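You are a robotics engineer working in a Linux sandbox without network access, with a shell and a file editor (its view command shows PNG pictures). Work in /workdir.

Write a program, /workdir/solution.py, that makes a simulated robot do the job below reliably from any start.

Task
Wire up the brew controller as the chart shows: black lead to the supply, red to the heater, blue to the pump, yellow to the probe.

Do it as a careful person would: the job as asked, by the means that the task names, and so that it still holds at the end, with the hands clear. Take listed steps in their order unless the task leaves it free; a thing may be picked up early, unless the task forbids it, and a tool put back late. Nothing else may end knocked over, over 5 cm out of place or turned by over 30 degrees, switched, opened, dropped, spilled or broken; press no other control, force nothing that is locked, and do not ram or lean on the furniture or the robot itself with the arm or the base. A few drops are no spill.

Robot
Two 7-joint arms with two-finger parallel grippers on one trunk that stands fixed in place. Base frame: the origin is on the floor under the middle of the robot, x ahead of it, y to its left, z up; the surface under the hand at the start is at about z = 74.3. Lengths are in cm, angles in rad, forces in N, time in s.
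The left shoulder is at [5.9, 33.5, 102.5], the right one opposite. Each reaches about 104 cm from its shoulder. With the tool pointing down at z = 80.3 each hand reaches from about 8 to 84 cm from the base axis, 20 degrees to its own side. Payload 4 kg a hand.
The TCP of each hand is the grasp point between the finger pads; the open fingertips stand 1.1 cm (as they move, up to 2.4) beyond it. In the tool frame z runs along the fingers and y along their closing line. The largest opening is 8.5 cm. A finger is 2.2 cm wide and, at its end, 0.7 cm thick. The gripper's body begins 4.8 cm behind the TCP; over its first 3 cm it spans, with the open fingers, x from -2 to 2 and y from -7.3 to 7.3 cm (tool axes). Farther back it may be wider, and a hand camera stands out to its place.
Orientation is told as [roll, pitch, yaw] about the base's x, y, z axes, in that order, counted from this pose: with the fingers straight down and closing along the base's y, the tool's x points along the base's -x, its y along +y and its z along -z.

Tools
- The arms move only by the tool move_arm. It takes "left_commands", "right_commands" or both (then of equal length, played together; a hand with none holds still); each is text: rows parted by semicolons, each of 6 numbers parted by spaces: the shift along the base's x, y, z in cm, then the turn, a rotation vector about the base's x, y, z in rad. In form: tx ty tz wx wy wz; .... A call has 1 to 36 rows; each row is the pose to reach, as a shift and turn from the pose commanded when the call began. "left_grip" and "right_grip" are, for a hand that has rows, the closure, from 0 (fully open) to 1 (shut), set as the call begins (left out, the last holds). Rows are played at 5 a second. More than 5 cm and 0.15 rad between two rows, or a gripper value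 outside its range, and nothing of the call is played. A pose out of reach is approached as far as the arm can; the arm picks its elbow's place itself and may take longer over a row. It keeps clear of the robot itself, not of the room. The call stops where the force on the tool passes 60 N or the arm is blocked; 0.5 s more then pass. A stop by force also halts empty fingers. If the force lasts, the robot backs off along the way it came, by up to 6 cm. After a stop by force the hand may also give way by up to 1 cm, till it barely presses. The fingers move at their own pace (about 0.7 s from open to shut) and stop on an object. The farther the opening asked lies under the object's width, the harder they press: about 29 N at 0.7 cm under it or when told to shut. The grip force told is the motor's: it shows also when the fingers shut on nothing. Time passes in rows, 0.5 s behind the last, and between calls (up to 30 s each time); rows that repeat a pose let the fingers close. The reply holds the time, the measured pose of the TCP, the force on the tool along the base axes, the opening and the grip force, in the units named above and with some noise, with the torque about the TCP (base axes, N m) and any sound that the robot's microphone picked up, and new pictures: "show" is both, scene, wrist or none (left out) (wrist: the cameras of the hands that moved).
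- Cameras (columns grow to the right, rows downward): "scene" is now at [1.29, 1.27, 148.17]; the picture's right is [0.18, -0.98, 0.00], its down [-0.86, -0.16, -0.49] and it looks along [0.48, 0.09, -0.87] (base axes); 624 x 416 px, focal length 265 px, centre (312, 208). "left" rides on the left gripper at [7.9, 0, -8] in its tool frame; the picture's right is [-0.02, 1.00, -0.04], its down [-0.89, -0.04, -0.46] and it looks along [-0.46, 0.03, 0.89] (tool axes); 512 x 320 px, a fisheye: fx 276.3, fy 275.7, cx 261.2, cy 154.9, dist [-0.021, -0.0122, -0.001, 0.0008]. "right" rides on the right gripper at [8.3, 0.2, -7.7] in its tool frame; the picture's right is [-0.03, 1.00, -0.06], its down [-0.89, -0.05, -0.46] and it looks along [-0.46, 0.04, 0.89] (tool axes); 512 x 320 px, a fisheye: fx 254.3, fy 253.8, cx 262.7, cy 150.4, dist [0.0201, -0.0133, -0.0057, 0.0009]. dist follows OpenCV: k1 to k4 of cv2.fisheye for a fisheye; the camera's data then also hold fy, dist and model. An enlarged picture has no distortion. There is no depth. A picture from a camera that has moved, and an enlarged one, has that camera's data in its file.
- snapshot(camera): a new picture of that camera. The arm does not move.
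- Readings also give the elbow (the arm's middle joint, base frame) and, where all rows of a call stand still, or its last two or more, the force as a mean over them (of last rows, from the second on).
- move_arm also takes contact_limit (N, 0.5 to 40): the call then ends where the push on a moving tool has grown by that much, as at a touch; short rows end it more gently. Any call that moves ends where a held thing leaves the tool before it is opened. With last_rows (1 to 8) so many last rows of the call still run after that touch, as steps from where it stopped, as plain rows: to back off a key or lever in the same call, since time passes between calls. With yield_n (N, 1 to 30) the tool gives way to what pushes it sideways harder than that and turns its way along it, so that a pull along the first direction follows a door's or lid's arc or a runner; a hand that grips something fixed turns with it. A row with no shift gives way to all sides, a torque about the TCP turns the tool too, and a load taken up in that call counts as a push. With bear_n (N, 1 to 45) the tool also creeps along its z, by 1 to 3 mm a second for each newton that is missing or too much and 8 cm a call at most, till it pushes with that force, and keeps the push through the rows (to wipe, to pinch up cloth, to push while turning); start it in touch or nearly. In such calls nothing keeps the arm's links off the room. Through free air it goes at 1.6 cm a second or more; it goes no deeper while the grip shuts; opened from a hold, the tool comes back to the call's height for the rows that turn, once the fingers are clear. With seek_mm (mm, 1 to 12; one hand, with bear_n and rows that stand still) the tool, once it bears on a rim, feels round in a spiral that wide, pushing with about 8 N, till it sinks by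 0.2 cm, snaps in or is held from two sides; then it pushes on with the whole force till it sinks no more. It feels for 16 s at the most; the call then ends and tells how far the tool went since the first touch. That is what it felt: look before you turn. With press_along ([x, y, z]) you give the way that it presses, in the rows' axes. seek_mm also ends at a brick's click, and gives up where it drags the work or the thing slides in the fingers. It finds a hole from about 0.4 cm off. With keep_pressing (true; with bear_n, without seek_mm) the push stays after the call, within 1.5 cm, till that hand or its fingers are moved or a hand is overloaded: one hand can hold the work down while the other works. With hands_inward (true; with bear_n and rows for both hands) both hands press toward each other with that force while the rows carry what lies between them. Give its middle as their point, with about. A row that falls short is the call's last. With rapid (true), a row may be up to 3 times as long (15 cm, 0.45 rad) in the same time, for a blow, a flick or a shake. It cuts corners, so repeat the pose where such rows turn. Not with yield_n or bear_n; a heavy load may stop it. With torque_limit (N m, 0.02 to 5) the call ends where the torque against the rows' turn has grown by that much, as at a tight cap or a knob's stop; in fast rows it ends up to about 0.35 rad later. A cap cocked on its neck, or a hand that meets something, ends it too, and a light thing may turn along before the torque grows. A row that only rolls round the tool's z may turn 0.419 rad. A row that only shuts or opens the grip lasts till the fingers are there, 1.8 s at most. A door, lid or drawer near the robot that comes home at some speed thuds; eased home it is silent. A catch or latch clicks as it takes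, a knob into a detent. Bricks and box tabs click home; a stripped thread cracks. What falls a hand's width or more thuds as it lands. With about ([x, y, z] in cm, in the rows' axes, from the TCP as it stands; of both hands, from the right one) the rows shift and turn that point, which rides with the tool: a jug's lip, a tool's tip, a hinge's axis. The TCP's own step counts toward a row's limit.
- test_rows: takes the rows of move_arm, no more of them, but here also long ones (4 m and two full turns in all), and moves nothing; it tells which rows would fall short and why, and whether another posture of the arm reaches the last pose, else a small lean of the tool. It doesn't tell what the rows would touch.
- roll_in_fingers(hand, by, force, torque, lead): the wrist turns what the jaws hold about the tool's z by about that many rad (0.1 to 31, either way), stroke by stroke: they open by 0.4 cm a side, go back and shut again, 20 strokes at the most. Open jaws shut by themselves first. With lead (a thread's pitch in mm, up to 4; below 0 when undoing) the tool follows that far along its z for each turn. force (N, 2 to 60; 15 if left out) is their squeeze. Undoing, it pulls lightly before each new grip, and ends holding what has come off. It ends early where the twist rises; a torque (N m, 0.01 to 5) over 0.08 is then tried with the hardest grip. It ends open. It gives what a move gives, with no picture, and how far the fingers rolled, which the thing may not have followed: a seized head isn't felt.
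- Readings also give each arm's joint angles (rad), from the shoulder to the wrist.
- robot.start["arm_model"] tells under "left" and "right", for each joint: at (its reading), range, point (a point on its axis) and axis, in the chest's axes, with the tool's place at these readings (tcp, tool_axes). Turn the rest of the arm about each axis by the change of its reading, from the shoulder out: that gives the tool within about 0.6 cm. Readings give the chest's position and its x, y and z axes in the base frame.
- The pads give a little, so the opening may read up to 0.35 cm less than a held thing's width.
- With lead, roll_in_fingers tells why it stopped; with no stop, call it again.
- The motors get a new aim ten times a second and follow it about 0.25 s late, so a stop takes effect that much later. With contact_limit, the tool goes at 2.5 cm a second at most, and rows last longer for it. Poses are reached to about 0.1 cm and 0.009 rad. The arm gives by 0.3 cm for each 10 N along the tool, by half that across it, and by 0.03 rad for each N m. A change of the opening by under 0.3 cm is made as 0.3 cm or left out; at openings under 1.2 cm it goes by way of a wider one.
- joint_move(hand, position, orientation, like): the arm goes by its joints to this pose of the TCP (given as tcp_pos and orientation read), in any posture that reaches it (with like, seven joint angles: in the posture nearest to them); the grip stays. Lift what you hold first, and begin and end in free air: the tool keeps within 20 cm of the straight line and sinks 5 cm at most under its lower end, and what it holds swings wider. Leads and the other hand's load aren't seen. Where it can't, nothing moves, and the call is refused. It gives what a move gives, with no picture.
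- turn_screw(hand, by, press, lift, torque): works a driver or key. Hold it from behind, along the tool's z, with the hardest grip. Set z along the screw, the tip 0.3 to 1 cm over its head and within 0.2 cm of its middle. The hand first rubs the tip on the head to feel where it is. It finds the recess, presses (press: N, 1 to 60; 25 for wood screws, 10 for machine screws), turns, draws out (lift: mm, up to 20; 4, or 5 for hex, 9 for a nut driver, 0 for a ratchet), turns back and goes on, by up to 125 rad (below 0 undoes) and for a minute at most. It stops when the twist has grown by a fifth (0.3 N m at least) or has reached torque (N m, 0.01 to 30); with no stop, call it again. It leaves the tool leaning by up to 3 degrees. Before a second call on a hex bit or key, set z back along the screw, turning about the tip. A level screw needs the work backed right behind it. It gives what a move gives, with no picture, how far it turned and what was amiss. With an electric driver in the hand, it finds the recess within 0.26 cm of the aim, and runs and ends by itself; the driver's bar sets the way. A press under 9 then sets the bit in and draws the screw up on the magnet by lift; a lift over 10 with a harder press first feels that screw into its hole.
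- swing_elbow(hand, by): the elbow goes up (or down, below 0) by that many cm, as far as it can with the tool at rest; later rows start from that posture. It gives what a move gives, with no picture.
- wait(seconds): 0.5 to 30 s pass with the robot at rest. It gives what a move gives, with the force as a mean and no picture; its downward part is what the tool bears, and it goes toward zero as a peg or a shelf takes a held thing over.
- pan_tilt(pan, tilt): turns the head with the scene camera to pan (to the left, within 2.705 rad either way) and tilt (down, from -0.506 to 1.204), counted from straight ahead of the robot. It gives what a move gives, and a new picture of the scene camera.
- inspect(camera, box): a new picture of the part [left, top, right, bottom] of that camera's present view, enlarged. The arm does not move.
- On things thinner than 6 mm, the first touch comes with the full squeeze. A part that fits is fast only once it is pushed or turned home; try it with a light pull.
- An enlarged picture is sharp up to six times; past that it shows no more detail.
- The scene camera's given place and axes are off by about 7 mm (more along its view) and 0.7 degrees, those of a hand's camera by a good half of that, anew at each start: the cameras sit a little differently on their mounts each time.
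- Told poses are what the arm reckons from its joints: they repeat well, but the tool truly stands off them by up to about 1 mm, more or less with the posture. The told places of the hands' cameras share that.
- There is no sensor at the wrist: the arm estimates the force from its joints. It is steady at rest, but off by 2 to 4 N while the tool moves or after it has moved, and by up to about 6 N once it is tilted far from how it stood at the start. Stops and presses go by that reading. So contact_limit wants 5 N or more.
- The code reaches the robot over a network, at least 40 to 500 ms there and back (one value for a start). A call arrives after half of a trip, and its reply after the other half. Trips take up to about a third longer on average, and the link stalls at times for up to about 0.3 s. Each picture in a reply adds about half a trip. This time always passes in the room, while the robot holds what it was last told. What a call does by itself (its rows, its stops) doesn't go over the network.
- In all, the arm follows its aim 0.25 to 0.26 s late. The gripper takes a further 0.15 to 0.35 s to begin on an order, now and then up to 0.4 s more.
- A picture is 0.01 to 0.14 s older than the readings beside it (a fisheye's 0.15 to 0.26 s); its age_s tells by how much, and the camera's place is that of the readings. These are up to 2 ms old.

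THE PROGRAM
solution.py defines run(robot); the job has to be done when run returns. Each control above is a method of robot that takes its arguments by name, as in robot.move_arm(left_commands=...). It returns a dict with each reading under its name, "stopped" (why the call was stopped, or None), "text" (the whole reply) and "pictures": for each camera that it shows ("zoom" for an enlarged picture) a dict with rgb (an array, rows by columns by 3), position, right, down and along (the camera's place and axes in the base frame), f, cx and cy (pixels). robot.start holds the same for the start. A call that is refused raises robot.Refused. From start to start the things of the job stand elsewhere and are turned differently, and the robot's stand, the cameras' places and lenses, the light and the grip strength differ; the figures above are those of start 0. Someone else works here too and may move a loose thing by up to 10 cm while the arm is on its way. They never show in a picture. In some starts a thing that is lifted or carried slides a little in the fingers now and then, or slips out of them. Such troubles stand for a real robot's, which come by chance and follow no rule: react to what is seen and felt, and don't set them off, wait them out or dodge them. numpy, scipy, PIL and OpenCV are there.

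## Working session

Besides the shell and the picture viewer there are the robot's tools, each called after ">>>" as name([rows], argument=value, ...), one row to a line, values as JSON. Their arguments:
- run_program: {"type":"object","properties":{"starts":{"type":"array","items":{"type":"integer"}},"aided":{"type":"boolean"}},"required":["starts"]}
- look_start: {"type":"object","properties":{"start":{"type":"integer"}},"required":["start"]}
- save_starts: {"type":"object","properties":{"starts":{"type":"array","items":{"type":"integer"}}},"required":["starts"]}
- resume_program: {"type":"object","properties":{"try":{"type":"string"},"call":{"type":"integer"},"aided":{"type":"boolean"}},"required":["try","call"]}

Start 0 reads:
time_s: 0.0
left_tcp_pos: [41.77, 19.28, 110.84]
left_orientation: [0.0, 0.0, 0.0]
left_wrist_force: [0.0, 0.0, 0.0]
left_torque: [0.0, 0.0, 0.0]
left_opening: 8.5
left_finger_force: 0.1
left_joint angles: [-0.188, 0.229, -0.709, 1.456, 0.148, 1.511, 2.625]
left_elbow: [14.8, 35.41, 143.61]
right_tcp_pos: [44.68, -10.92, 113.4]
right_orientation: [0.0, -0.001, 0.0]
right_wrist_force: [0.0, 0.0, 0.0]
right_torque: [0.0, 0.0, 0.0]
right_opening: 8.5
right_finger_force: 0.0
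right_joint angles: [0.295, 0.339, -0.344, 1.185, 0.113, 1.635, 2.527]
right_elbow: [19.42, -29.5, 142.2]
chest position: [-0.0, -0.02, 102.47]
chest axes: [[1.0, 0.0001, 0.0], [-0.0001, 1.0, 0.0], [0.0, 0.0, 1.0]]
head pan, tilt: [0.182, 1.056]
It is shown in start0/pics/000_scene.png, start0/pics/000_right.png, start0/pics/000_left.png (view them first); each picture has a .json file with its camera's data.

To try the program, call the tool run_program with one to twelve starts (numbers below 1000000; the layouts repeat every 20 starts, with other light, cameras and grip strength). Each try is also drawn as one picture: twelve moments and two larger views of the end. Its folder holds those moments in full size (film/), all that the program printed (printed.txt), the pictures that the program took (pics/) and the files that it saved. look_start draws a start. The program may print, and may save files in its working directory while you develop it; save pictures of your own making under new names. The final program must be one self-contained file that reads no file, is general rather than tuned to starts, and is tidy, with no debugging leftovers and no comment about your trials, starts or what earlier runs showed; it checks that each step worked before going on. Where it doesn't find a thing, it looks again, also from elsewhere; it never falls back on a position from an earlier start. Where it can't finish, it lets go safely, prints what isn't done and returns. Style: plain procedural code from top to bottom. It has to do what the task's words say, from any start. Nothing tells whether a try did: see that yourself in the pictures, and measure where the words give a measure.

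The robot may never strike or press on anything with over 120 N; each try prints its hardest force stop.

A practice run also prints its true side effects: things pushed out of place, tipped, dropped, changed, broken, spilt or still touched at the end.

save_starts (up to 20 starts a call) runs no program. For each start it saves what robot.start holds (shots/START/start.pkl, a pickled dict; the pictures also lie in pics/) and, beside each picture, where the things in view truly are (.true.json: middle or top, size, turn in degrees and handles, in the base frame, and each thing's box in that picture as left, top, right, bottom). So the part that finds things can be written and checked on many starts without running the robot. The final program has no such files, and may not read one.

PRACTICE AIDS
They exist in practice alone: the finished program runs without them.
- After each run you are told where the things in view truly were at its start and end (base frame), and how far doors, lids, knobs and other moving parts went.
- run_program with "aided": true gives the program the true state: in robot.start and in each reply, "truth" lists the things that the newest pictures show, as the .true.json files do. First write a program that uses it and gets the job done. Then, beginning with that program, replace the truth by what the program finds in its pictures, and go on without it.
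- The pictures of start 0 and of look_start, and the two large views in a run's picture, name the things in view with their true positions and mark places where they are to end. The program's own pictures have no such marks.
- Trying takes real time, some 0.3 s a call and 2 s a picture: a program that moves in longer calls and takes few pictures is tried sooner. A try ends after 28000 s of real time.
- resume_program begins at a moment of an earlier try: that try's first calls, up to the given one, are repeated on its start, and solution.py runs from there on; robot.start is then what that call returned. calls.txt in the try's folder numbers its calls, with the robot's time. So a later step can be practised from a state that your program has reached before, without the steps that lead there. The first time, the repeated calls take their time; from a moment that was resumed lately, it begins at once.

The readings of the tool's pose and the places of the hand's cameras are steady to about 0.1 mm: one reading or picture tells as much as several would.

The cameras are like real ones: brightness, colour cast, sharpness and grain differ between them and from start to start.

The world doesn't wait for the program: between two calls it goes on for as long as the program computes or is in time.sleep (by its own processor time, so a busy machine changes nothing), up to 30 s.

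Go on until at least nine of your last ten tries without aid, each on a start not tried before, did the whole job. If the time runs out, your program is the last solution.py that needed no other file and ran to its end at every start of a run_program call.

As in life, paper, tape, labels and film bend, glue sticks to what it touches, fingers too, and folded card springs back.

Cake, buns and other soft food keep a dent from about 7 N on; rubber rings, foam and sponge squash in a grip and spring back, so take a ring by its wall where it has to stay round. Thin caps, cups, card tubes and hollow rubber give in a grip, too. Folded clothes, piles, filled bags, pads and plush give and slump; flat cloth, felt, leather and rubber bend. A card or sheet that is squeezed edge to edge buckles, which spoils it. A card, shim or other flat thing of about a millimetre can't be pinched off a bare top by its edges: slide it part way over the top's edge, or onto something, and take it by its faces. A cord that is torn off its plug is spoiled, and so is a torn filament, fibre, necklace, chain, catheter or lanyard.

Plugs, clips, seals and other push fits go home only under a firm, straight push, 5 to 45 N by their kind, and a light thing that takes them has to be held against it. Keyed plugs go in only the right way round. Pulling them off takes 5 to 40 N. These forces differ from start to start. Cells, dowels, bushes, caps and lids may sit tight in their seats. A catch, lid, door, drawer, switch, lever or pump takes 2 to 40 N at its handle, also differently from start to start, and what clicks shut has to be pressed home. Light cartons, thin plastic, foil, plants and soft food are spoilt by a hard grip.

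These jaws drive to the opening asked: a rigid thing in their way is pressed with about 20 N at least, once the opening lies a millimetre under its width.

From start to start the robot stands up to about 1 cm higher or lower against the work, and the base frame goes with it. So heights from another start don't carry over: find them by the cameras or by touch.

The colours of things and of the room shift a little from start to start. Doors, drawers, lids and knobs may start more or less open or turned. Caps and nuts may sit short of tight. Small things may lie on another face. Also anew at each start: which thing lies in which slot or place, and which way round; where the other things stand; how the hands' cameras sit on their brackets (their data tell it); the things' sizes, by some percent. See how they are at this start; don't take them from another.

```bash
cd /workdir; ls -laR . | head -50; for f in start0/pics/*.json; do echo $f; cat $f; echo; done; nproc; python3 -V
```

```text
.:
total 16
drwxr-xr-x  4 agent agent 4096 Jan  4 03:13 .
drwxr-xr-x 22 root  root  4096 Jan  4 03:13 ..
drwxr-xr-x  2 agent agent 4096 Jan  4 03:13 pics
drwxr-xr-x  3 agent agent 4096 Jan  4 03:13 start0

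./pics:
total 8
drwxr-xr-x 2 agent agent 4096 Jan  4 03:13 .
drwxr-xr-x 4 agent agent 4096 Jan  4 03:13 ..

./start0:
total 12
drwxr-xr-x 3 agent agent 4096 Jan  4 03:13 .
drwxr-xr-x 4 agent agent 4096 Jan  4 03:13 ..
drwxr-xr-x 2 agent agent 4096 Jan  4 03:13 pics

./start0/pics:
total 932
drwxr-xr-x 2 agent agent   4096 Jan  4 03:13 .
drwxr-xr-x 3 agent agent   4096 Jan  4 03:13 ..
-rw-r--r-- 1 agent agent    270 Jan  1  1970 000_left.json
-rw-r--r-- 1 agent agent 262976 Jan  1  1970 000_left.png
-rw-r--r-- 1 agent agent    273 Jan  1  1970 000_right.json
-rw-r--r-- 1 agent agent 236166 Jan  1  1970 000_right.png
-rw-r--r-- 1 agent agent    193 Jan  1  1970 000_scene.json
-rw-r--r-- 1 agent agent 426559 Jan  1  1970 000_scene.png
start0/pics/000_left.json
{"position": [33.81, 19.24, 118.92], "right": [0.0197, 0.999, 0.0396], "down": [0.887, -0.0357, 0.4605], "along": [0.4615, 0.0261, -0.8868], "f": 276.3, "cx": 261.2, "cy": 154.9, "fy": 275.7, "dist": [-0.021, -0.0122, -0.001, 0.0008], "model": "fisheye", "age_s": 0.229}
start0/pics/000_right.json
{"position": [36.34, -10.71, 121.09], "right": [0.0247, 0.9979, 0.0585], "down": [0.8852, -0.049, 0.4626], "along": [0.4646, 0.0404, -0.8846], "f": 254.3, "cx": 262.7, "cy": 150.4, "fy": 253.8, "dist": [0.0201, -0.0133, -0.0057, 0.0009], "model": "fisheye", "age_s": 0.172}
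start0/pics/000_scene.json
{"position": [1.29, 1.27, 148.17], "right": [0.1812, -0.9834, 0.0], "down": [-0.856, -0.1577, -0.4923], "along": [0.4841, 0.0892, -0.8704], "f": 265.2, "cx": 312.0, "cy": 208.0, "age_s": 0.119}
2
Python 3.13.15
```

View /workdir/start0/pics/000_scene.png

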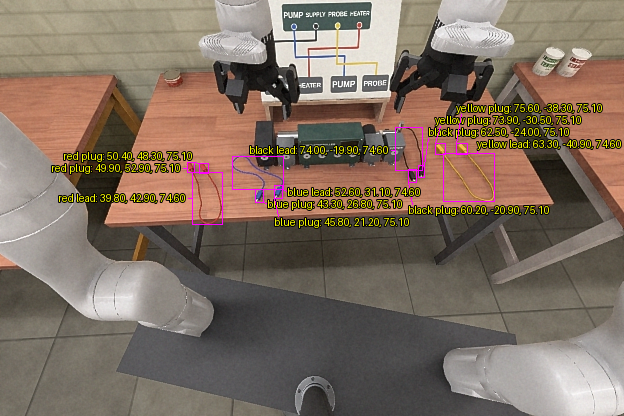

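View /workdir/start0/pics/000_right.png

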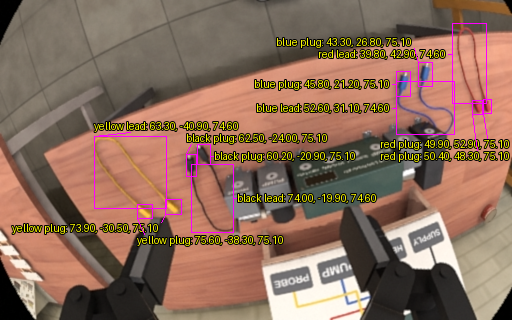

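View /workdir/start0/pics/000_left.png

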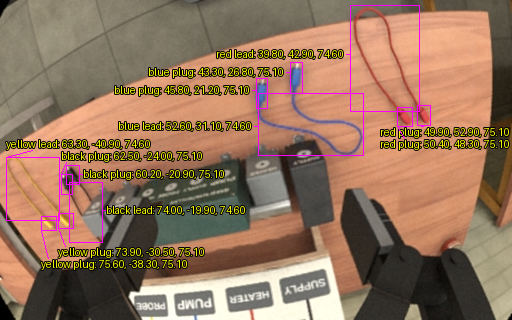

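>>> save_starts(starts=[0,1,2,3,4,5,6,7,8,9,10,11,12,13,14,15,16,17,18,19])

```text
shots/0: start.pkl, pics/000_scene.true.json, pics/000_right.true.json, pics/000_left.true.json
shots/1: start.pkl, pics/000_scene.true.json, pics/000_right.true.json, pics/000_left.true.json
shots/2: start.pkl, pics/000_scene.true.json, pics/000_right.true.json, pics/000_left.true.json
shots/3: start.pkl, pics/000_scene.true.json, pics/000_right.true.json, pics/000_left.true.json
shots/4: start.pkl, pics/000_scene.true.json, pics/000_right.true.json, pics/000_left.true.json
shots/5: start.pkl, pics/000_scene.true.json, pics/000_right.true.json, pics/000_left.true.json
shots/6: start.pkl, pics/000_scene.true.json, pics/000_right.true.json, pics/000_left.true.json
shots/7: start.pkl, pics/000_scene.true.json, pics/000_right.true.json, pics/000_left.true.json
shots/8: start.pkl, pics/000_scene.true.json, pics/000_right.true.json, pics/000_left.true.json
shots/9: start.pkl, pics/000_scene.true.json, pics/000_right.true.json, pics/000_left.true.json
shots/10: start.pkl, pics/000_scene.true.json, pics/000_right.true.json, pics/000_left.true.json
shots/11: start.pkl, pics/000_scene.true.json, pics/000_right.true.json, pics/000_left.true.json
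shots/12: start.pkl, pics/000_scene.true.json, pics/000_right.true.json, pics/000_left.true.json
shots/13: start.pkl, pics/000_scene.true.json, pics/000_right.true.json, pics/000_left.true.json
shots/14: start.pkl, pics/000_scene.true.json, pics/000_right.true.json, pics/000_left.true.json
shots/15: start.pkl, pics/000_scene.true.json, pics/000_right.true.json, pics/000_left.true.json
shots/16: start.pkl, pics/000_scene.true.json, pics/000_right.true.json, pics/000_left.true.json
shots/17: start.pkl, pics/000_scene.true.json, pics/000_right.true.json, pics/000_left.true.json
shots/18: start.pkl, pics/000_scene.true.json, pics/000_right.true.json, pics/000_left.true.json
shots/19: start.pkl, pics/000_scene.true.json, pics/000_right.true.json, pics/000_left.true.json
```

```bash
cd /workdir; ls -la shots/0 shots/0/pics; cat shots/0/pics/000_scene.true.json; echo; python3 -c "
import pickle
d=pickle.load(open('shots/0/start.pkl','rb'))
for k,v in d.items():
    if k!='pictures': print(k, ':', v)
for k,v in d['pictures'].items():
    print(k,{a:(b if a!='rgb' else b.shape) for a,b in v.items()})
"; pip list 2>/dev/null
```

```text
shots/0:
total 1740
drwxr-xr-x  3 agent agent    4096 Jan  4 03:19 .
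drwxr-xr-x 22 agent agent    4096 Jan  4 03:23 ..
drwxr-xr-x  2 agent agent    4096 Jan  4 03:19 pics
-rw-r--r--  1 agent agent 1766703 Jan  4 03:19 start.pkl

shots/0/pics:
total 920
drwxr-xr-x 2 agent agent   4096 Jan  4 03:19 .
drwxr-xr-x 3 agent agent   4096 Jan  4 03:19 ..
-rw-r--r-- 1 agent agent    270 Jan  1  1970 000_left.json
-rw-r--r-- 1 agent agent 253377 Jan  1  1970 000_left.png
-rw-r--r-- 1 agent agent   2077 Jan  1  1970 000_left.true.json
-rw-r--r-- 1 agent agent    273 Jan  1  1970 000_right.json
-rw-r--r-- 1 agent agent 219723 Jan  1  1970 000_right.png
-rw-r--r-- 1 agent agent   2087 Jan  1  1970 000_right.true.json
-rw-r--r-- 1 agent agent    193 Jan  1  1970 000_scene.json
-rw-r--r-- 1 agent agent 433033 Jan  1  1970 000_scene.png
-rw-r--r-- 1 agent agent   2095 Jan  1  1970 000_scene.true.json
{"time_s": 0.0, "things": [{"name": "black lead", "centre": [74.0, -19.9, 74.6], "corners": [[62.3, -20.1, 75.1], [64.8, -24.1, 75.1], [82.6, -20.2, 74.6], [81.2, -15.3, 74.6]], "top_z": 75.1, "box": [395, 127, 422, 170]}, {"name": "black plug", "centre": [60.2, -20.9, 75.1], "size": [1.6, 1.6, 5.0], "yaw": -69.0, "tilt": 90, "foot_top_z": [74.3, 75.9], "box": [408, 169, 416, 182]}, {"name": "black plug", "centre": [62.5, -24.0, 75.1], "size": [1.6, 1.6, 5.0], "yaw": -93.0, "tilt": 90, "foot_top_z": [74.3, 75.9], "box": [418, 165, 424, 177]}, {"name": "red lead", "centre": [39.8, 42.9, 74.6], "corners": [[31.1, 40.3, 74.6], [33.3, 37.1, 74.6], [48.8, 46.6, 75.1], [48.2, 51.4, 75.1]], "top_z": 75.1, "box": [192, 172, 222, 224]}, {"name": "red plug", "centre": [49.9, 52.9, 75.1], "size": [1.6, 1.6, 5.0], "yaw": -49.0, "tilt": 90, "foot_top_z": [74.3, 75.9], "box": [187, 162, 194, 172]}, {"name": "red plug", "centre": [50.4, 48.3, 75.1], "size": [1.6, 1.6, 5.0],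 "yaw": -43.0, "tilt": 90, "foot_top_z": [74.3, 75.9], "box": [199, 163, 208, 173]}, {"name": "blue lead", "centre": [52.6, 31.1, 74.6], "corners": [[45.6, 26.6, 75.1], [50.2, 20.8, 74.8], [58.0, 38.3, 74.6], [54.3, 39.7, 74.6]], "top_z": 75.1, "box": [232, 156, 283, 189]}, {"name": "blue plug", "centre": [43.3, 26.8, 75.1], "size": [1.6, 1.6, 5.0], "yaw": -96.0, "tilt": 90, "foot_top_z": [74.3, 75.9], "box": [255, 189, 263, 202]}, {"name": "blue plug", "centre": [45.8, 21.2, 75.1], "size": [1.6, 1.6, 5.0], "yaw": -99.0, "tilt": 90, "foot_top_z": [74.3, 75.9], "box": [274, 185, 282, 198]}, {"name": "yellow lead", "centre": [63.3, -40.9, 74.6], "corners": [[55.3, -41.9, 74.6], [56.8, -46.7, 74.6], [73.6, -39.8, 75.1], [71.8, -31.9, 75.1]], "top_z": 75.1, "box": [443, 153, 494, 201]}, {"name": "yellow plug", "centre": [73.9, -30.5, 75.1], "size": [1.6, 1.6, 5.5], "yaw": -58.0, "tilt": 90, "foot_top_z": [74.3, 75.9], "box": [435, 143, 445, 154]}, {"name": "yellow plug", "centre": [75.6, -38.3, 75.1], "size": [1.6, 1.6, 5.5], "yaw": -54.0, "tilt": 90, "foot_top_z": [74.3, 75.9], "box": [456, 143, 467, 154]}]}
stopped : None
text : time_s: 0.0
left_tcp_pos: [41.77, 19.28, 110.84]
left_orientation: [0.0, 0.0, 0.0]
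left_wrist_force: [0.0, 0.0, 0.0]
left_torque: [0.0, 0.0, 0.0]
left_opening: 8.5
left_finger_force: 0.1
left_joint angles: [-0.188, 0.229, -0.709, 1.456, 0.148, 1.511, 2.625]
left_elbow: [14.8, 35.41, 143.61]
right_tcp_pos: [44.68, -10.92, 113.4]
right_orientation: [0.0, -0.001, 0.0]
right_wrist_force: [0.0, 0.0, 0.0]
right_torque: [0.0, 0.0, 0.0]
right_opening: 8.5
right_finger_force: 0.0
right_joint angles: [0.295, 0.339, -0.344, 1.185, 0.113, 1.635, 2.527]
right_elbow: [19.42, -29.5, 142.2]
chest position: [-0.0, -0.02, 102.47]
chest axes: [[1.0, 0.0001, 0.0], [-0.0001, 1.0, 0.0], [0.0, 0.0, 1.0]]
head pan, tilt: [0.182, 1.056]
time_s : 0.0
left_tcp_pos : [41.77, 19.28, 110.84]
left_orientation : [0.0, 0.0, 0.0]
left_wrist_force : [0.0, 0.0, 0.0]
left_torque : [0.0, 0.0, 0.0]
left_opening : 8.5
left_finger_force : 0.1
left_joint angles : [-0.188, 0.229, -0.709, 1.456, 0.148, 1.511, 2.625]
left_elbow : [14.8, 35.41, 143.61]
right_tcp_pos : [44.68, -10.92, 113.4]
right_orientation : [0.0, -0.001, 0.0]
right_wrist_force : [0.0, 0.0, 0.0]
right_torque : [0.0, 0.0, 0.0]
right_opening : 8.5
right_finger_force : 0.0
right_joint angles : [0.295, 0.339, -0.344, 1.185, 0.113, 1.635, 2.527]
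right_elbow : [19.42, -29.5, 142.2]
chest position : [-0.0, -0.02, 102.47]
chest axes : [[1.0, 0.0001, 0.0], [-0.0001, 1.0, 0.0], [0.0, 0.0, 1.0]]
head pan, tilt : [0.182, 1.056]
arm_model : {'left': {'at': [-0.18762, 0.22811, -0.70895, 1.45648, 0.14783, 1.51146, 2.6248], 'range': [[-3.05433, 3.05433], [-2.19911, 2.19911], [-3.05433, 3.05433], [0.03491, 2.53073], [-3.05433, 3.05433], [-2.04204, 2.04204], [-3.05433, 3.05433]], 'point': [[6.0, 33.0, -12.84], [5.9, 33.53, 0.0], [10.45, 35.04, 20.49], [14.82, 35.38, 41.08], [32.6, 24.54, 39.94], [41.78, 19.3, 39.31], [41.77, 19.28, 22.56]], 'axis': [[0.0, 0.0, -1.0], [-0.1866, 0.9824, 0.0], [0.2221, 0.0422, 0.9741], [0.4814, 0.8641, -0.1472], [0.8677, -0.4935, -0.0593], [0.4944, 0.8692, -0.0002], [-0.0002, -0.0001, -1.0]], 'slides': [False, False, False, False, False, False, False], 'tcp': [41.77, 19.28, 8.36], 'tool_axes': [[-1.0, 0.0003, 0.0002], [0.0003, 1.0, -0.0001], [-0.0002, -0.0001, -1.0]]}, 'right': {'at': [0.29548, 0.33894, -0.34366, 1.18438, 0.11345, 1.6345, 2.52776], 'range': [[-3.05433, 3.05433], [-2.19911, 2.19911], [-3.05433, 3.05433], [0.03491, 2.53073], [-3.05433, 3.05433], [-2.04204, 2.04204], [-3.05433, 3.05433]], 'point': [[6.0, -33.0, -12.84], [6.16, -33.51, 0.0], [13.03, -32.09, 19.84], [19.36, -29.53, 39.75], [35.99, -17.04, 41.19], [44.63, -10.94, 41.88], [44.65, -10.92, 25.14]], 'axis': [[0.0, 0.0, 1.0], [-0.2913, 0.9566, 0.0], [-0.3181, -0.0968, -0.9431], [-0.5782, 0.8082, 0.112], [-0.8158, -0.5746, -0.0654], [-0.5758, 0.8176, -0.0009], [-0.0019, -0.0002, 1.0]], 'slides': [False, False, False, False, False, False, False], 'tcp': [44.67, -10.92, 10.93], 'tool_axes': [[-1.0, 0.0004, -0.0019], [0.0003, 1.0, 0.0002], [0.0019, 0.0002, -1.0]]}}
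scene {'position': array([  1.29,   1.27, 148.17]), 'right': array([ 0.1812, -0.9834,  0.    ]), 'down': array([-0.856 , -0.1577, -0.4923]), 'along': array([ 0.4841,  0.0892, -0.8704]), 'f': 265.2, 'cx': 312.0, 'cy': 208.0, 'age_s': 0.119, 'rgb': (416, 624, 3)}
right {'position': array([ 36.34, -10.71, 121.09]), 'right': array([0.0247, 0.9979, 0.0585]), 'down': array([ 0.8852, -0.049 ,  0.4626]), 'along': array([ 0.4646,  0.0404, -0.8846]), 'f': 254.3, 'cx': 262.7, 'cy': 150.4, 'fy': 253.8, 'dist': array([ 0.0201, -0.0133, -0.0057,  0.0009]), 'model': 'fisheye', 'age_s': 0.172, 'rgb': (320, 512, 3)}
left {'position': array([ 33.81,  19.24, 118.92]), 'right': array([0.0197, 0.999 , 0.0396]), 'down': array([ 0.887 , -0.0357,  0.4605]), 'along': array([ 0.4615,  0.0261, -0.8868]), 'f': 276.3, 'cx': 261.2, 'cy': 154.9, 'fy': 275.7, 'dist': array([-0.021 , -0.0122, -0.001 ,  0.0008]), 'model': 'fisheye', 'age_s': 0.229, 'rgb': (320, 512, 3)}
```

```bash
cd /workdir; mkdir -p view; python3 -c "
import pickle, numpy as np, cv2
ims=[]
for s in range(20):
    d=pickle.load(open(f'shots/{s}/start.pkl','rb'))
    im=d['pictures']['scene']['rgb'][0:260,40:600].copy()
    cv2.putText(im,str(s),(5,20),0,0.7,(255,255,0),2)
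    ims.append(im)
for k in range(2):
    rows=[np.hstack(ims[k*10+i*2:k*10+i*2+2]) for i in range(5)]
    cv2.imwrite(f'view/all{k}.png',np.vstack(rows)[:,:,::-1])
"; python3 -c "import cv2,scipy,numpy,PIL;print(cv2.__version__,scipy.__version__,numpy.__version__,PIL.__version__)"; fc-list | head; python3 -c "import matplotlib"; python3 -c "import skimage"; python3 -c "import torch"; python3 -c "import mujoco"
```

```text
4.12.0 1.16.1 2.3.5 12.3.0bash: fc-list: command not found
Traceback (most recent call last):
  File "<string>", line 1, in <module>
    import matplotlib
ModuleNotFoundError: No module named 'matplotlib'
Traceback (most recent call last):
  File "<string>", line 1, in <module>
    import skimage
ModuleNotFoundError: No module named 'skimage'
Traceback (most recent call last):
  File "<string>", line 1, in <module>
    import torch
ModuleNotFoundError: No module named 'torch'
```

View /workdir/view/all0.png

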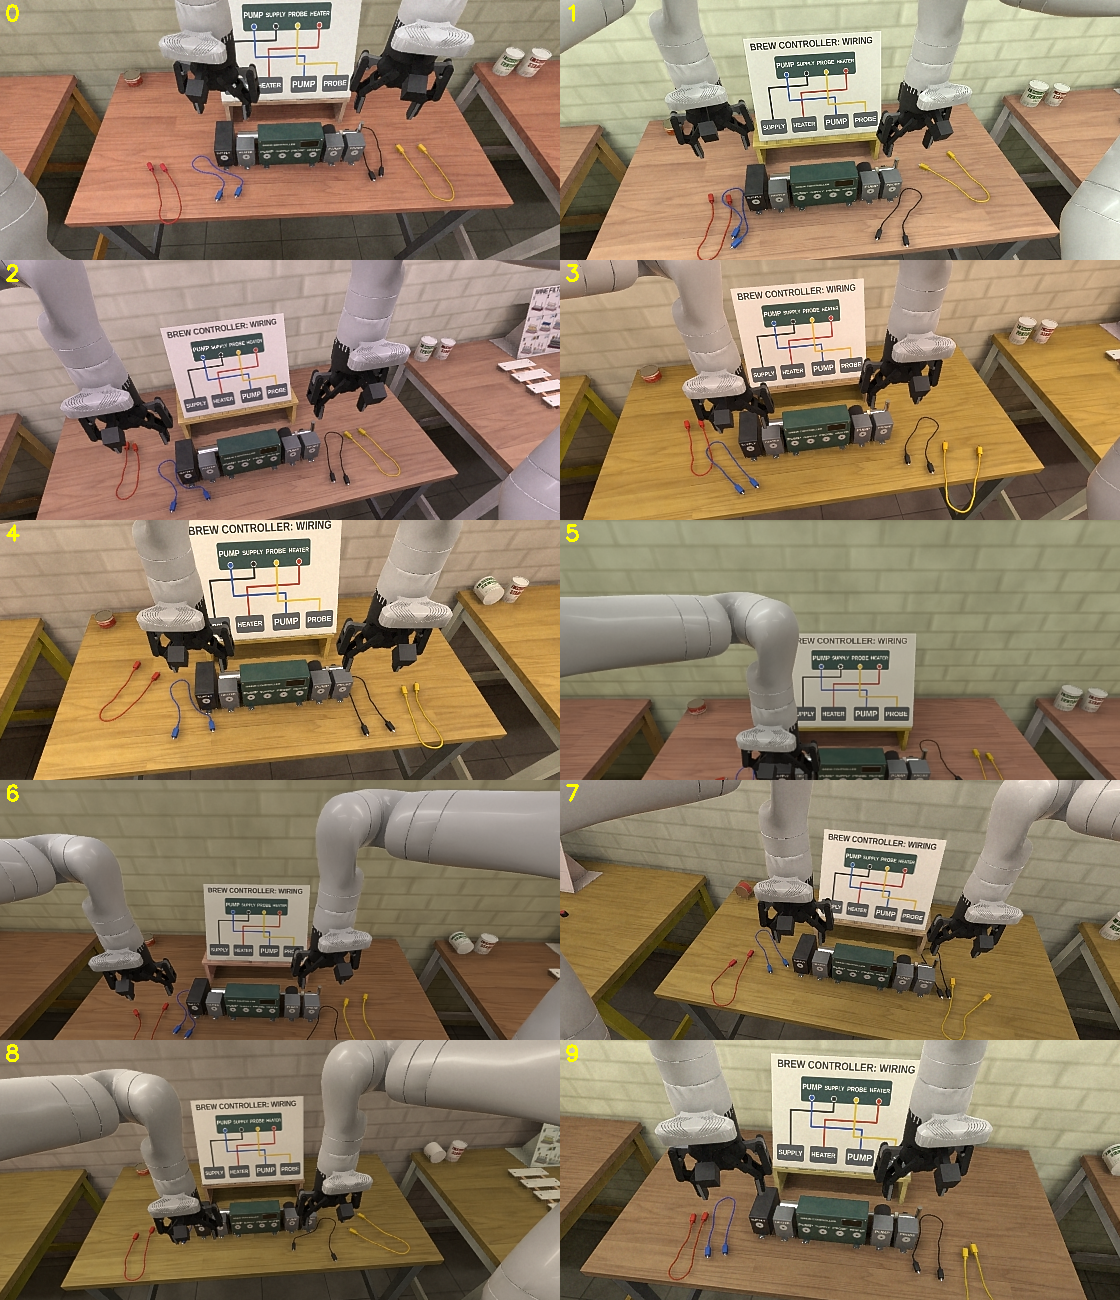

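View /workdir/view/all1.png

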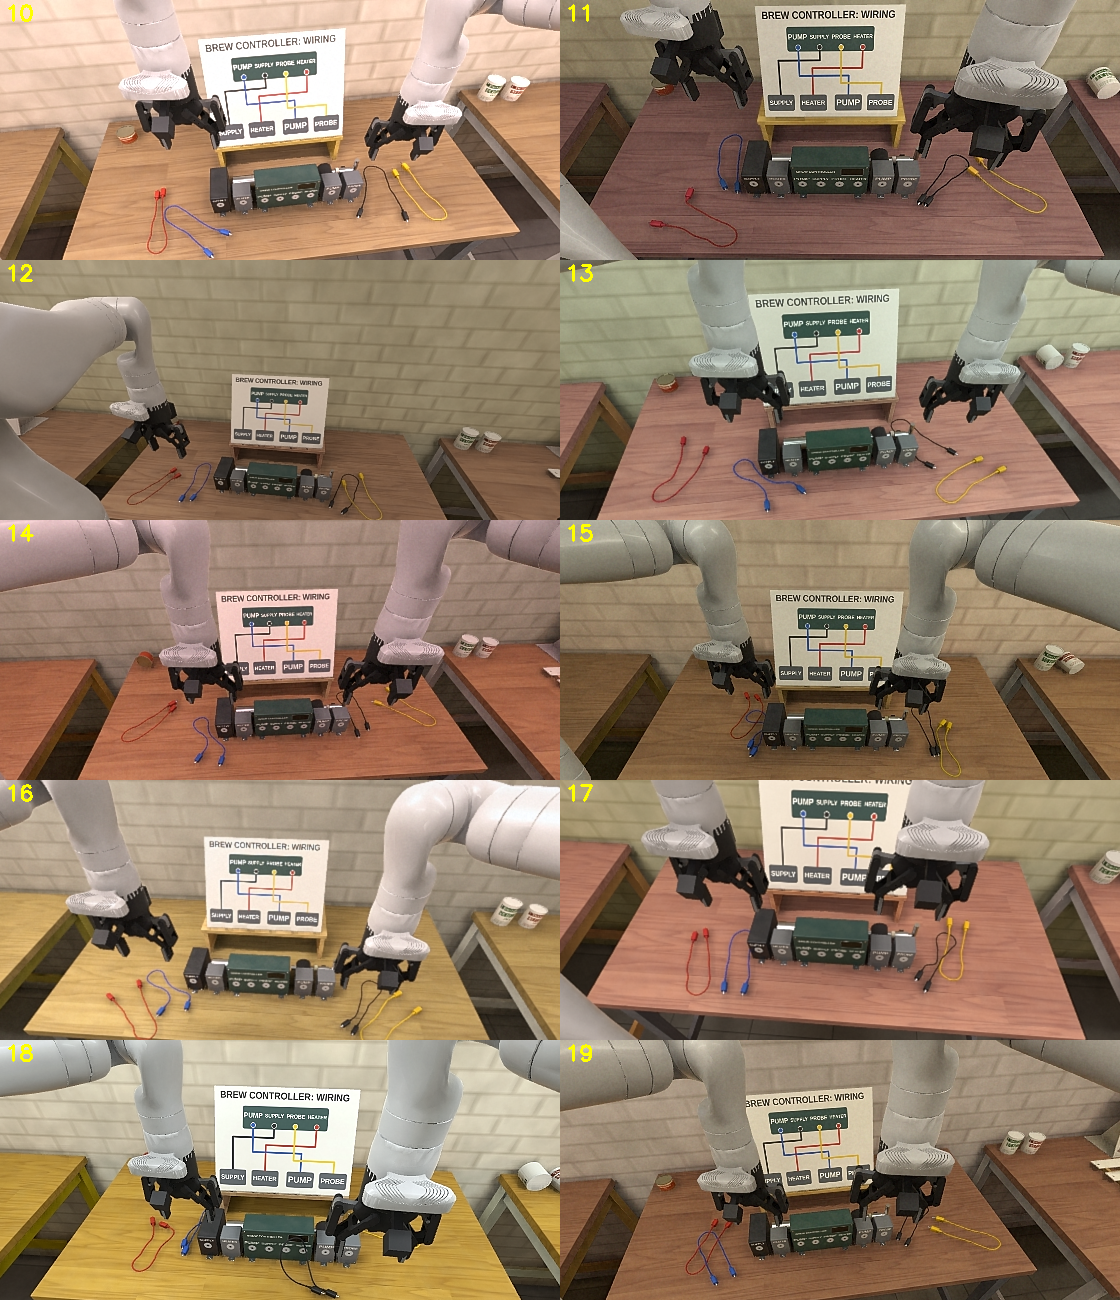

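```bash
cd /workdir; cat > solution.py <<'EOF'
import numpy as np, pickle
def run(robot):
    print(robot.start.get('truth'))
    r=robot.inspect(camera='scene', box=[245,105,415,185])
    print(r['text'])
    print({k:(v if k!='rgb' else v.shape) for k,v in r['pictures']['zoom'].items()})
    r=robot.inspect(camera='scene', box=[290,115,370,175])
    r=robot.inspect(camera='left', box=[240,50,320,120])
    r=robot.inspect(camera='left', box=[380,80,450,140])
    r=robot.inspect(camera='right', box=[170,130,230,180])
    r=robot.inspect(camera='right', box=[125,185,195,235])
    print(r['text'])
    print({k:(v if k!='rgb' else v.shape) for k,v in r['pictures']['zoom'].items()})
    print(dir(robot))
    r=robot.test_rows(left_commands="0 0 -20 0 0 0; 0 0 -30 0 0 0; 0 0 -30 0 -0.8 0")
    print(r)
EOF
```

```text
(no output)
```

>>> run_program(starts=[0], aided=true)

```text
start 0: the program ran to its end; ended at 1 s after 7 calls; force stops 0; side effects: none; picture: runs/002_start0/film.png
truly, at the start (base frame, cm): black lead middle [74.0, -19.9, 74.6]; black plug middle [60.2, -20.9, 75.1], turned -69.0 degrees; black plug middle [62.5, -24.0, 75.1], turned -93.0 degrees; red lead middle [39.8, 42.9, 74.6]; red plug middle [49.9, 52.9, 75.1], turned -49.0 degrees; red plug middle [50.4, 48.3, 75.1], turned -43.0 degrees; blue lead middle [52.6, 31.1, 74.6]; blue plug middle [43.3, 26.8, 75.1], turned -96.0 degrees; blue plug middle [45.8, 21.2, 75.1], turned -99.0 degrees; yellow lead middle [63.3, -40.9, 74.6]; yellow plug middle [73.9, -30.5, 75.1], turned -58.0 degrees; yellow plug middle [75.6, -38.3, 75.1], turned -54.0 degrees
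truly, at the end (base frame, cm): black lead middle [74.0, -19.9, 74.6]; black plug middle [60.2, -20.9, 75.1], turned -69.0 degrees; black plug middle [62.5, -24.0, 75.1], turned -93.0 degrees; red lead middle [39.8, 42.9, 74.6]; red plug middle [49.9, 52.9, 75.1], turned -49.0 degrees; red plug middle [50.4, 48.3, 75.1], turned -43.0 degrees; blue lead middle [52.6, 31.1, 74.6]; blue plug middle [43.3, 26.8, 75.1], turned -96.0 degrees; blue plug middle [45.8, 21.2, 75.1], turned -99.0 degrees; yellow lead middle [63.3, -40.9, 74.6]; yellow plug middle [73.9, -30.5, 75.1], turned -58.0 degrees; yellow plug middle [75.6, -38.3, 75.1], turned -54.0 degrees
subclass__', '__le__', '__lt__', '__module__', '__ne__', '__new__', '__reduce__', '__reduce_ex__', '__repr__', '__setattr__', '__sizeof__', '__static_attributes__', '__str__', '__subclasshook__', '__weakref__', '_answer', '_n', 'start']
{'stopped': None, 'text': 'left hand would fall short: row 3 (row 3: joint 4 at its end (1 is at the shoulder); short by 0.0 cm and 0.279 rad; no clear posture reaches the last pose from here; it does with the tool turned by [0.0, 0.262, 0.0] rad about the base axes)', 'left hand would fall short': 'row 3 (row 3: joint 4 at its end (1 is at the shoulder); short by 0.0 cm and 0.279 rad; no clear posture reaches the last pose from here; it does with the tool turned by [0.0, 0.262, 0.0] rad about the base axes)', 'truth': [{'name': 'black lead', 'centre': [74.0, -19.9, 74.6], 'corners': [[62.3, -20.1, 75.1], [64.8, -24.1, 75.1], [82.6, -20.2, 74.6], [81.2, -15.3, 74.6]], 'top_z': 75.1}, {'name': 'black plug', 'centre': [60.2, -20.9, 75.1], 'size': [1.6, 1.6, 5.0], 'yaw': -69.0, 'tilt': 90, 'foot_top_z': [74.3, 75.9]}, {'name': 'black plug', 'centre': [62.5, -24.0, 75.1], 'size': [1.6, 1.6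, 5.0], 'yaw': -93.0, 'tilt': 90, 'foot_top_z': [74.3, 75.9]}, {'name': 'red lead', 'centre': [39.8, 42.9, 74.6], 'corners': [[31.1, 40.3, 74.6], [33.3, 37.1, 74.6], [48.8, 46.6, 75.1], [48.2, 51.4, 75.1]], 'top_z': 75.1}, {'name': 'red plug', 'centre': [49.9, 52.9, 75.1], 'size': [1.6, 1.6, 5.0], 'yaw': -49.0, 'tilt': 90, 'foot_top_z': [74.3, 75.9]}, {'name': 'red plug', 'centre': [50.4, 48.3, 75.1], 'size': [1.6, 1.6, 5.0], 'yaw': -43.0, 'tilt': 90, 'foot_top_z': [74.3, 75.9]}, {'name': 'blue lead', 'centre': [52.6, 31.1, 74.6], 'corners': [[45.6, 26.6, 75.1], [50.2, 20.8, 74.8], [58.0, 38.3, 74.6], [54.3, 39.7, 74.6]], 'top_z': 75.1}, {'name': 'blue plug', 'centre': [43.3, 26.8, 75.1], 'size': [1.6, 1.6, 5.0], 'yaw': -96.0, 'tilt': 90, 'foot_top_z': [74.3, 75.9]}, {'name': 'blue plug', 'centre': [45.8, 21.2, 75.1], 'size': [1.6, 1.6, 5.0], 'yaw': -99.0, 'tilt': 90, 'foot_top_z': [74.3, 75.9]}, {'name': 'yellow lead', 'centre': [63.3, -40.9, 74.6], 'corners': [[55.3, -41.9, 74.6], [56.8, -46.7, 74.6], [73.6, -39.8, 75.1], [71.8, -31.9, 75.1]], 'top_z': 75.1}, {'name': 'yellow plug', 'centre': [73.9, -30.5, 75.1], 'size': [1.6, 1.6, 5.5], 'yaw': -58.0, 'tilt': 90, 'foot_top_z': [74.3, 75.9]}, {'name': 'yellow plug', 'centre': [75.6, -38.3, 75.1], 'size': [1.6, 1.6, 5.5], 'yaw': -54.0, 'tilt': 90, 'foot_top_z': [74.3, 75.9]}], 'pictures': {}}
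```

```bash
cd /workdir; ls -R runs | head -60; cat runs/002_start0/calls.txt; cut -c1-700 runs/002_start0/printed.txt | head -70
```

```text
runs:
002_start0

runs/002_start0:
calls.txt
film
film.png
pics
printed.txt
solution.py

runs/002_start0/film:
00_0s.png
01_0s.png
02_0s.png
03_0s.png
04_0s.png
05_0s.png
06_1s.png
07_1s.png
08_1s.png
09_1s.png
10_1s.png
11_1s.png

runs/002_start0/pics:
000_left.json
000_left.png
000_right.json
000_right.png
000_scene.json
000_scene.png
001_zoom.json
001_zoom.png
002_zoom.json
002_zoom.png
003_zoom.json
003_zoom.png
004_zoom.json
004_zoom.png
005_zoom.json
005_zoom.png
006_zoom.json
006_zoom.png
1 0.1 s inspect
2 0.2 s inspect
3 0.4 s inspect
4 0.6 s inspect
5 0.8 s inspect
6 1.0 s inspect
7 1.2 s test_rows
[{'name': 'black lead', 'centre': [74.0, -19.9, 74.6], 'corners': [[62.3, -20.1, 75.1], [64.8, -24.1, 75.1], [82.6, -20.2, 74.6], [81.2, -15.3, 74.6]], 'top_z': 75.1}, {'name': 'black plug', 'centre': [60.2, -20.9, 75.1], 'size': [1.6, 1.6, 5.0], 'yaw': -69.0, 'tilt': 90, 'foot_top_z': [74.3, 75.9]}, {'name': 'black plug', 'centre': [62.5, -24.0, 75.1], 'size': [1.6, 1.6, 5.0], 'yaw': -93.0, 'tilt': 90, 'foot_top_z': [74.3, 75.9]}, {'name': 'red lead', 'centre': [39.8, 42.9, 74.6], 'corners': [[31.1, 40.3, 74.6], [33.3, 37.1, 74.6], [48.8, 46.6, 75.1], [48.2, 51.4, 75.1]], 'top_z': 75.1}, {'name': 'red plug', 'centre': [49.9, 52.9, 75.1], 'size': [1.6, 1.6, 5.0], 'yaw': -49.0, 'tilt': 90, 'f
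3.67 times; it has an f, cx and cy of its own
{'position': array([  1.29,   1.27, 148.17]), 'right': array([ 0.1811, -0.9835,  0.    ]), 'down': array([-0.856 , -0.1577, -0.4923]), 'along': array([ 0.4841,  0.0892, -0.8704]), 'f': 973.3, 'cx': 245.9, 'cy': 439.2, 'age_s': 0.099, 'rgb': (416, 624, 3)}
5.75 times; it has an f, cx and cy of its own
{'position': array([ 36.34, -10.71, 121.08]), 'right': array([0.0248, 0.9979, 0.0584]), 'down': array([ 0.8852, -0.0491,  0.4626]), 'along': array([ 0.4646,  0.0403, -0.8846]), 'f': 1461.8, 'cx': 911.8, 'cy': -127.5, 'age_s': 0.158, 'rgb': (512, 512, 3)}
['Refused', '__class__', '__copy__', '__deepcopy__', '__delattr__', '__dict__', '__dir__', '__doc__', '__eq__', '__firstlineno__', '__format__', '__ge__', '__getattr__', '__getattribute__', '__getstate__', '__gt__', '__hash__', '__init__', '__init_subclass__', '__le__', '__lt__', '__module__', '__ne__', '__new__', '__reduce__', '__reduce_ex__', '__repr__', '__setattr__', '__sizeof__', '__static_attributes__', '__str__', '__subclasshook__', '__weakref__', '_answer', '_n', 'start']
{'stopped': None, 'text': 'left hand would fall short: row 3 (row 3: joint 4 at its end (1 is at the shoulder); short by 0.0 cm and 0.279 rad; no clear posture reaches the last pose from here; it does with the tool turned by [0.0, 0.262, 0.0] rad about the base axes)', 'left hand would fall short': 'row 3 (row 3: joint 4 at its end (1 is at the shoulder); short by 0.0 cm and 0.279 rad; no clear posture reaches the last pose from here; it does with the tool turned by [0.0, 0.262, 0.0] rad about the base axes)', 'truth': [{'name': 'black lead', 'centre': [74.0, -19.9, 74.6], 'corners': [[62.3, -20.1, 75.1], [64.8, -24.1, 75.1], [82.6, -20.2, 74.6], [81.2, -15.3, 74.6]], 'top_z': 75.1}, {'name'
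```

View /workdir/runs/002_start0/pics/001_zoom.png

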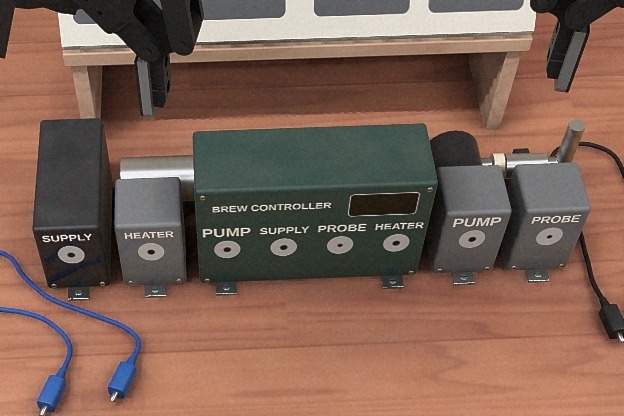

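View /workdir/runs/002_start0/pics/002_zoom.png

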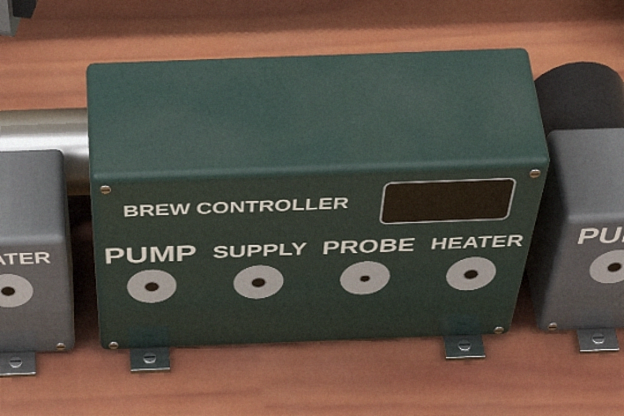

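```bash
cd /workdir; cat > mont.py <<'EOF'
import sys, cv2, numpy as np
def mont(out, files, cols=2, size=None):
    ims=[cv2.imread(f) if isinstance(f,str) else f for f in files]
    if size: ims=[cv2.resize(i,None,fx=size/max(i.shape[:2]),fy=size/max(i.shape[:2]),interpolation=cv2.INTER_AREA) for i in ims]
    h=max(i.shape[0] for i in ims); w=max(i.shape[1] for i in ims)
    rows=(len(ims)+cols-1)//cols
    M=np.zeros((rows*h,cols*w,3),np.uint8)
    for k,i in enumerate(ims):
        M[k//cols*h:k//cols*h+i.shape[0],k%cols*w:k%cols*w+i.shape[1]]=i
        if isinstance(files[k],str): cv2.putText(M,files[k].split('/')[-1][:-4],(k%cols*w+3,k//cols*h+14),0,0.45,(0,255,255),1)
    cv2.imwrite(out,M)
if __name__=='__main__':
    mont(sys.argv[1],sys.argv[4:],int(sys.argv[2]),int(sys.argv[3]) or None)
EOF
python3 mont.py view/m.png 2 0 runs/002_start0/pics/00[3-6]_zoom.png
```

```text
(no output)
```

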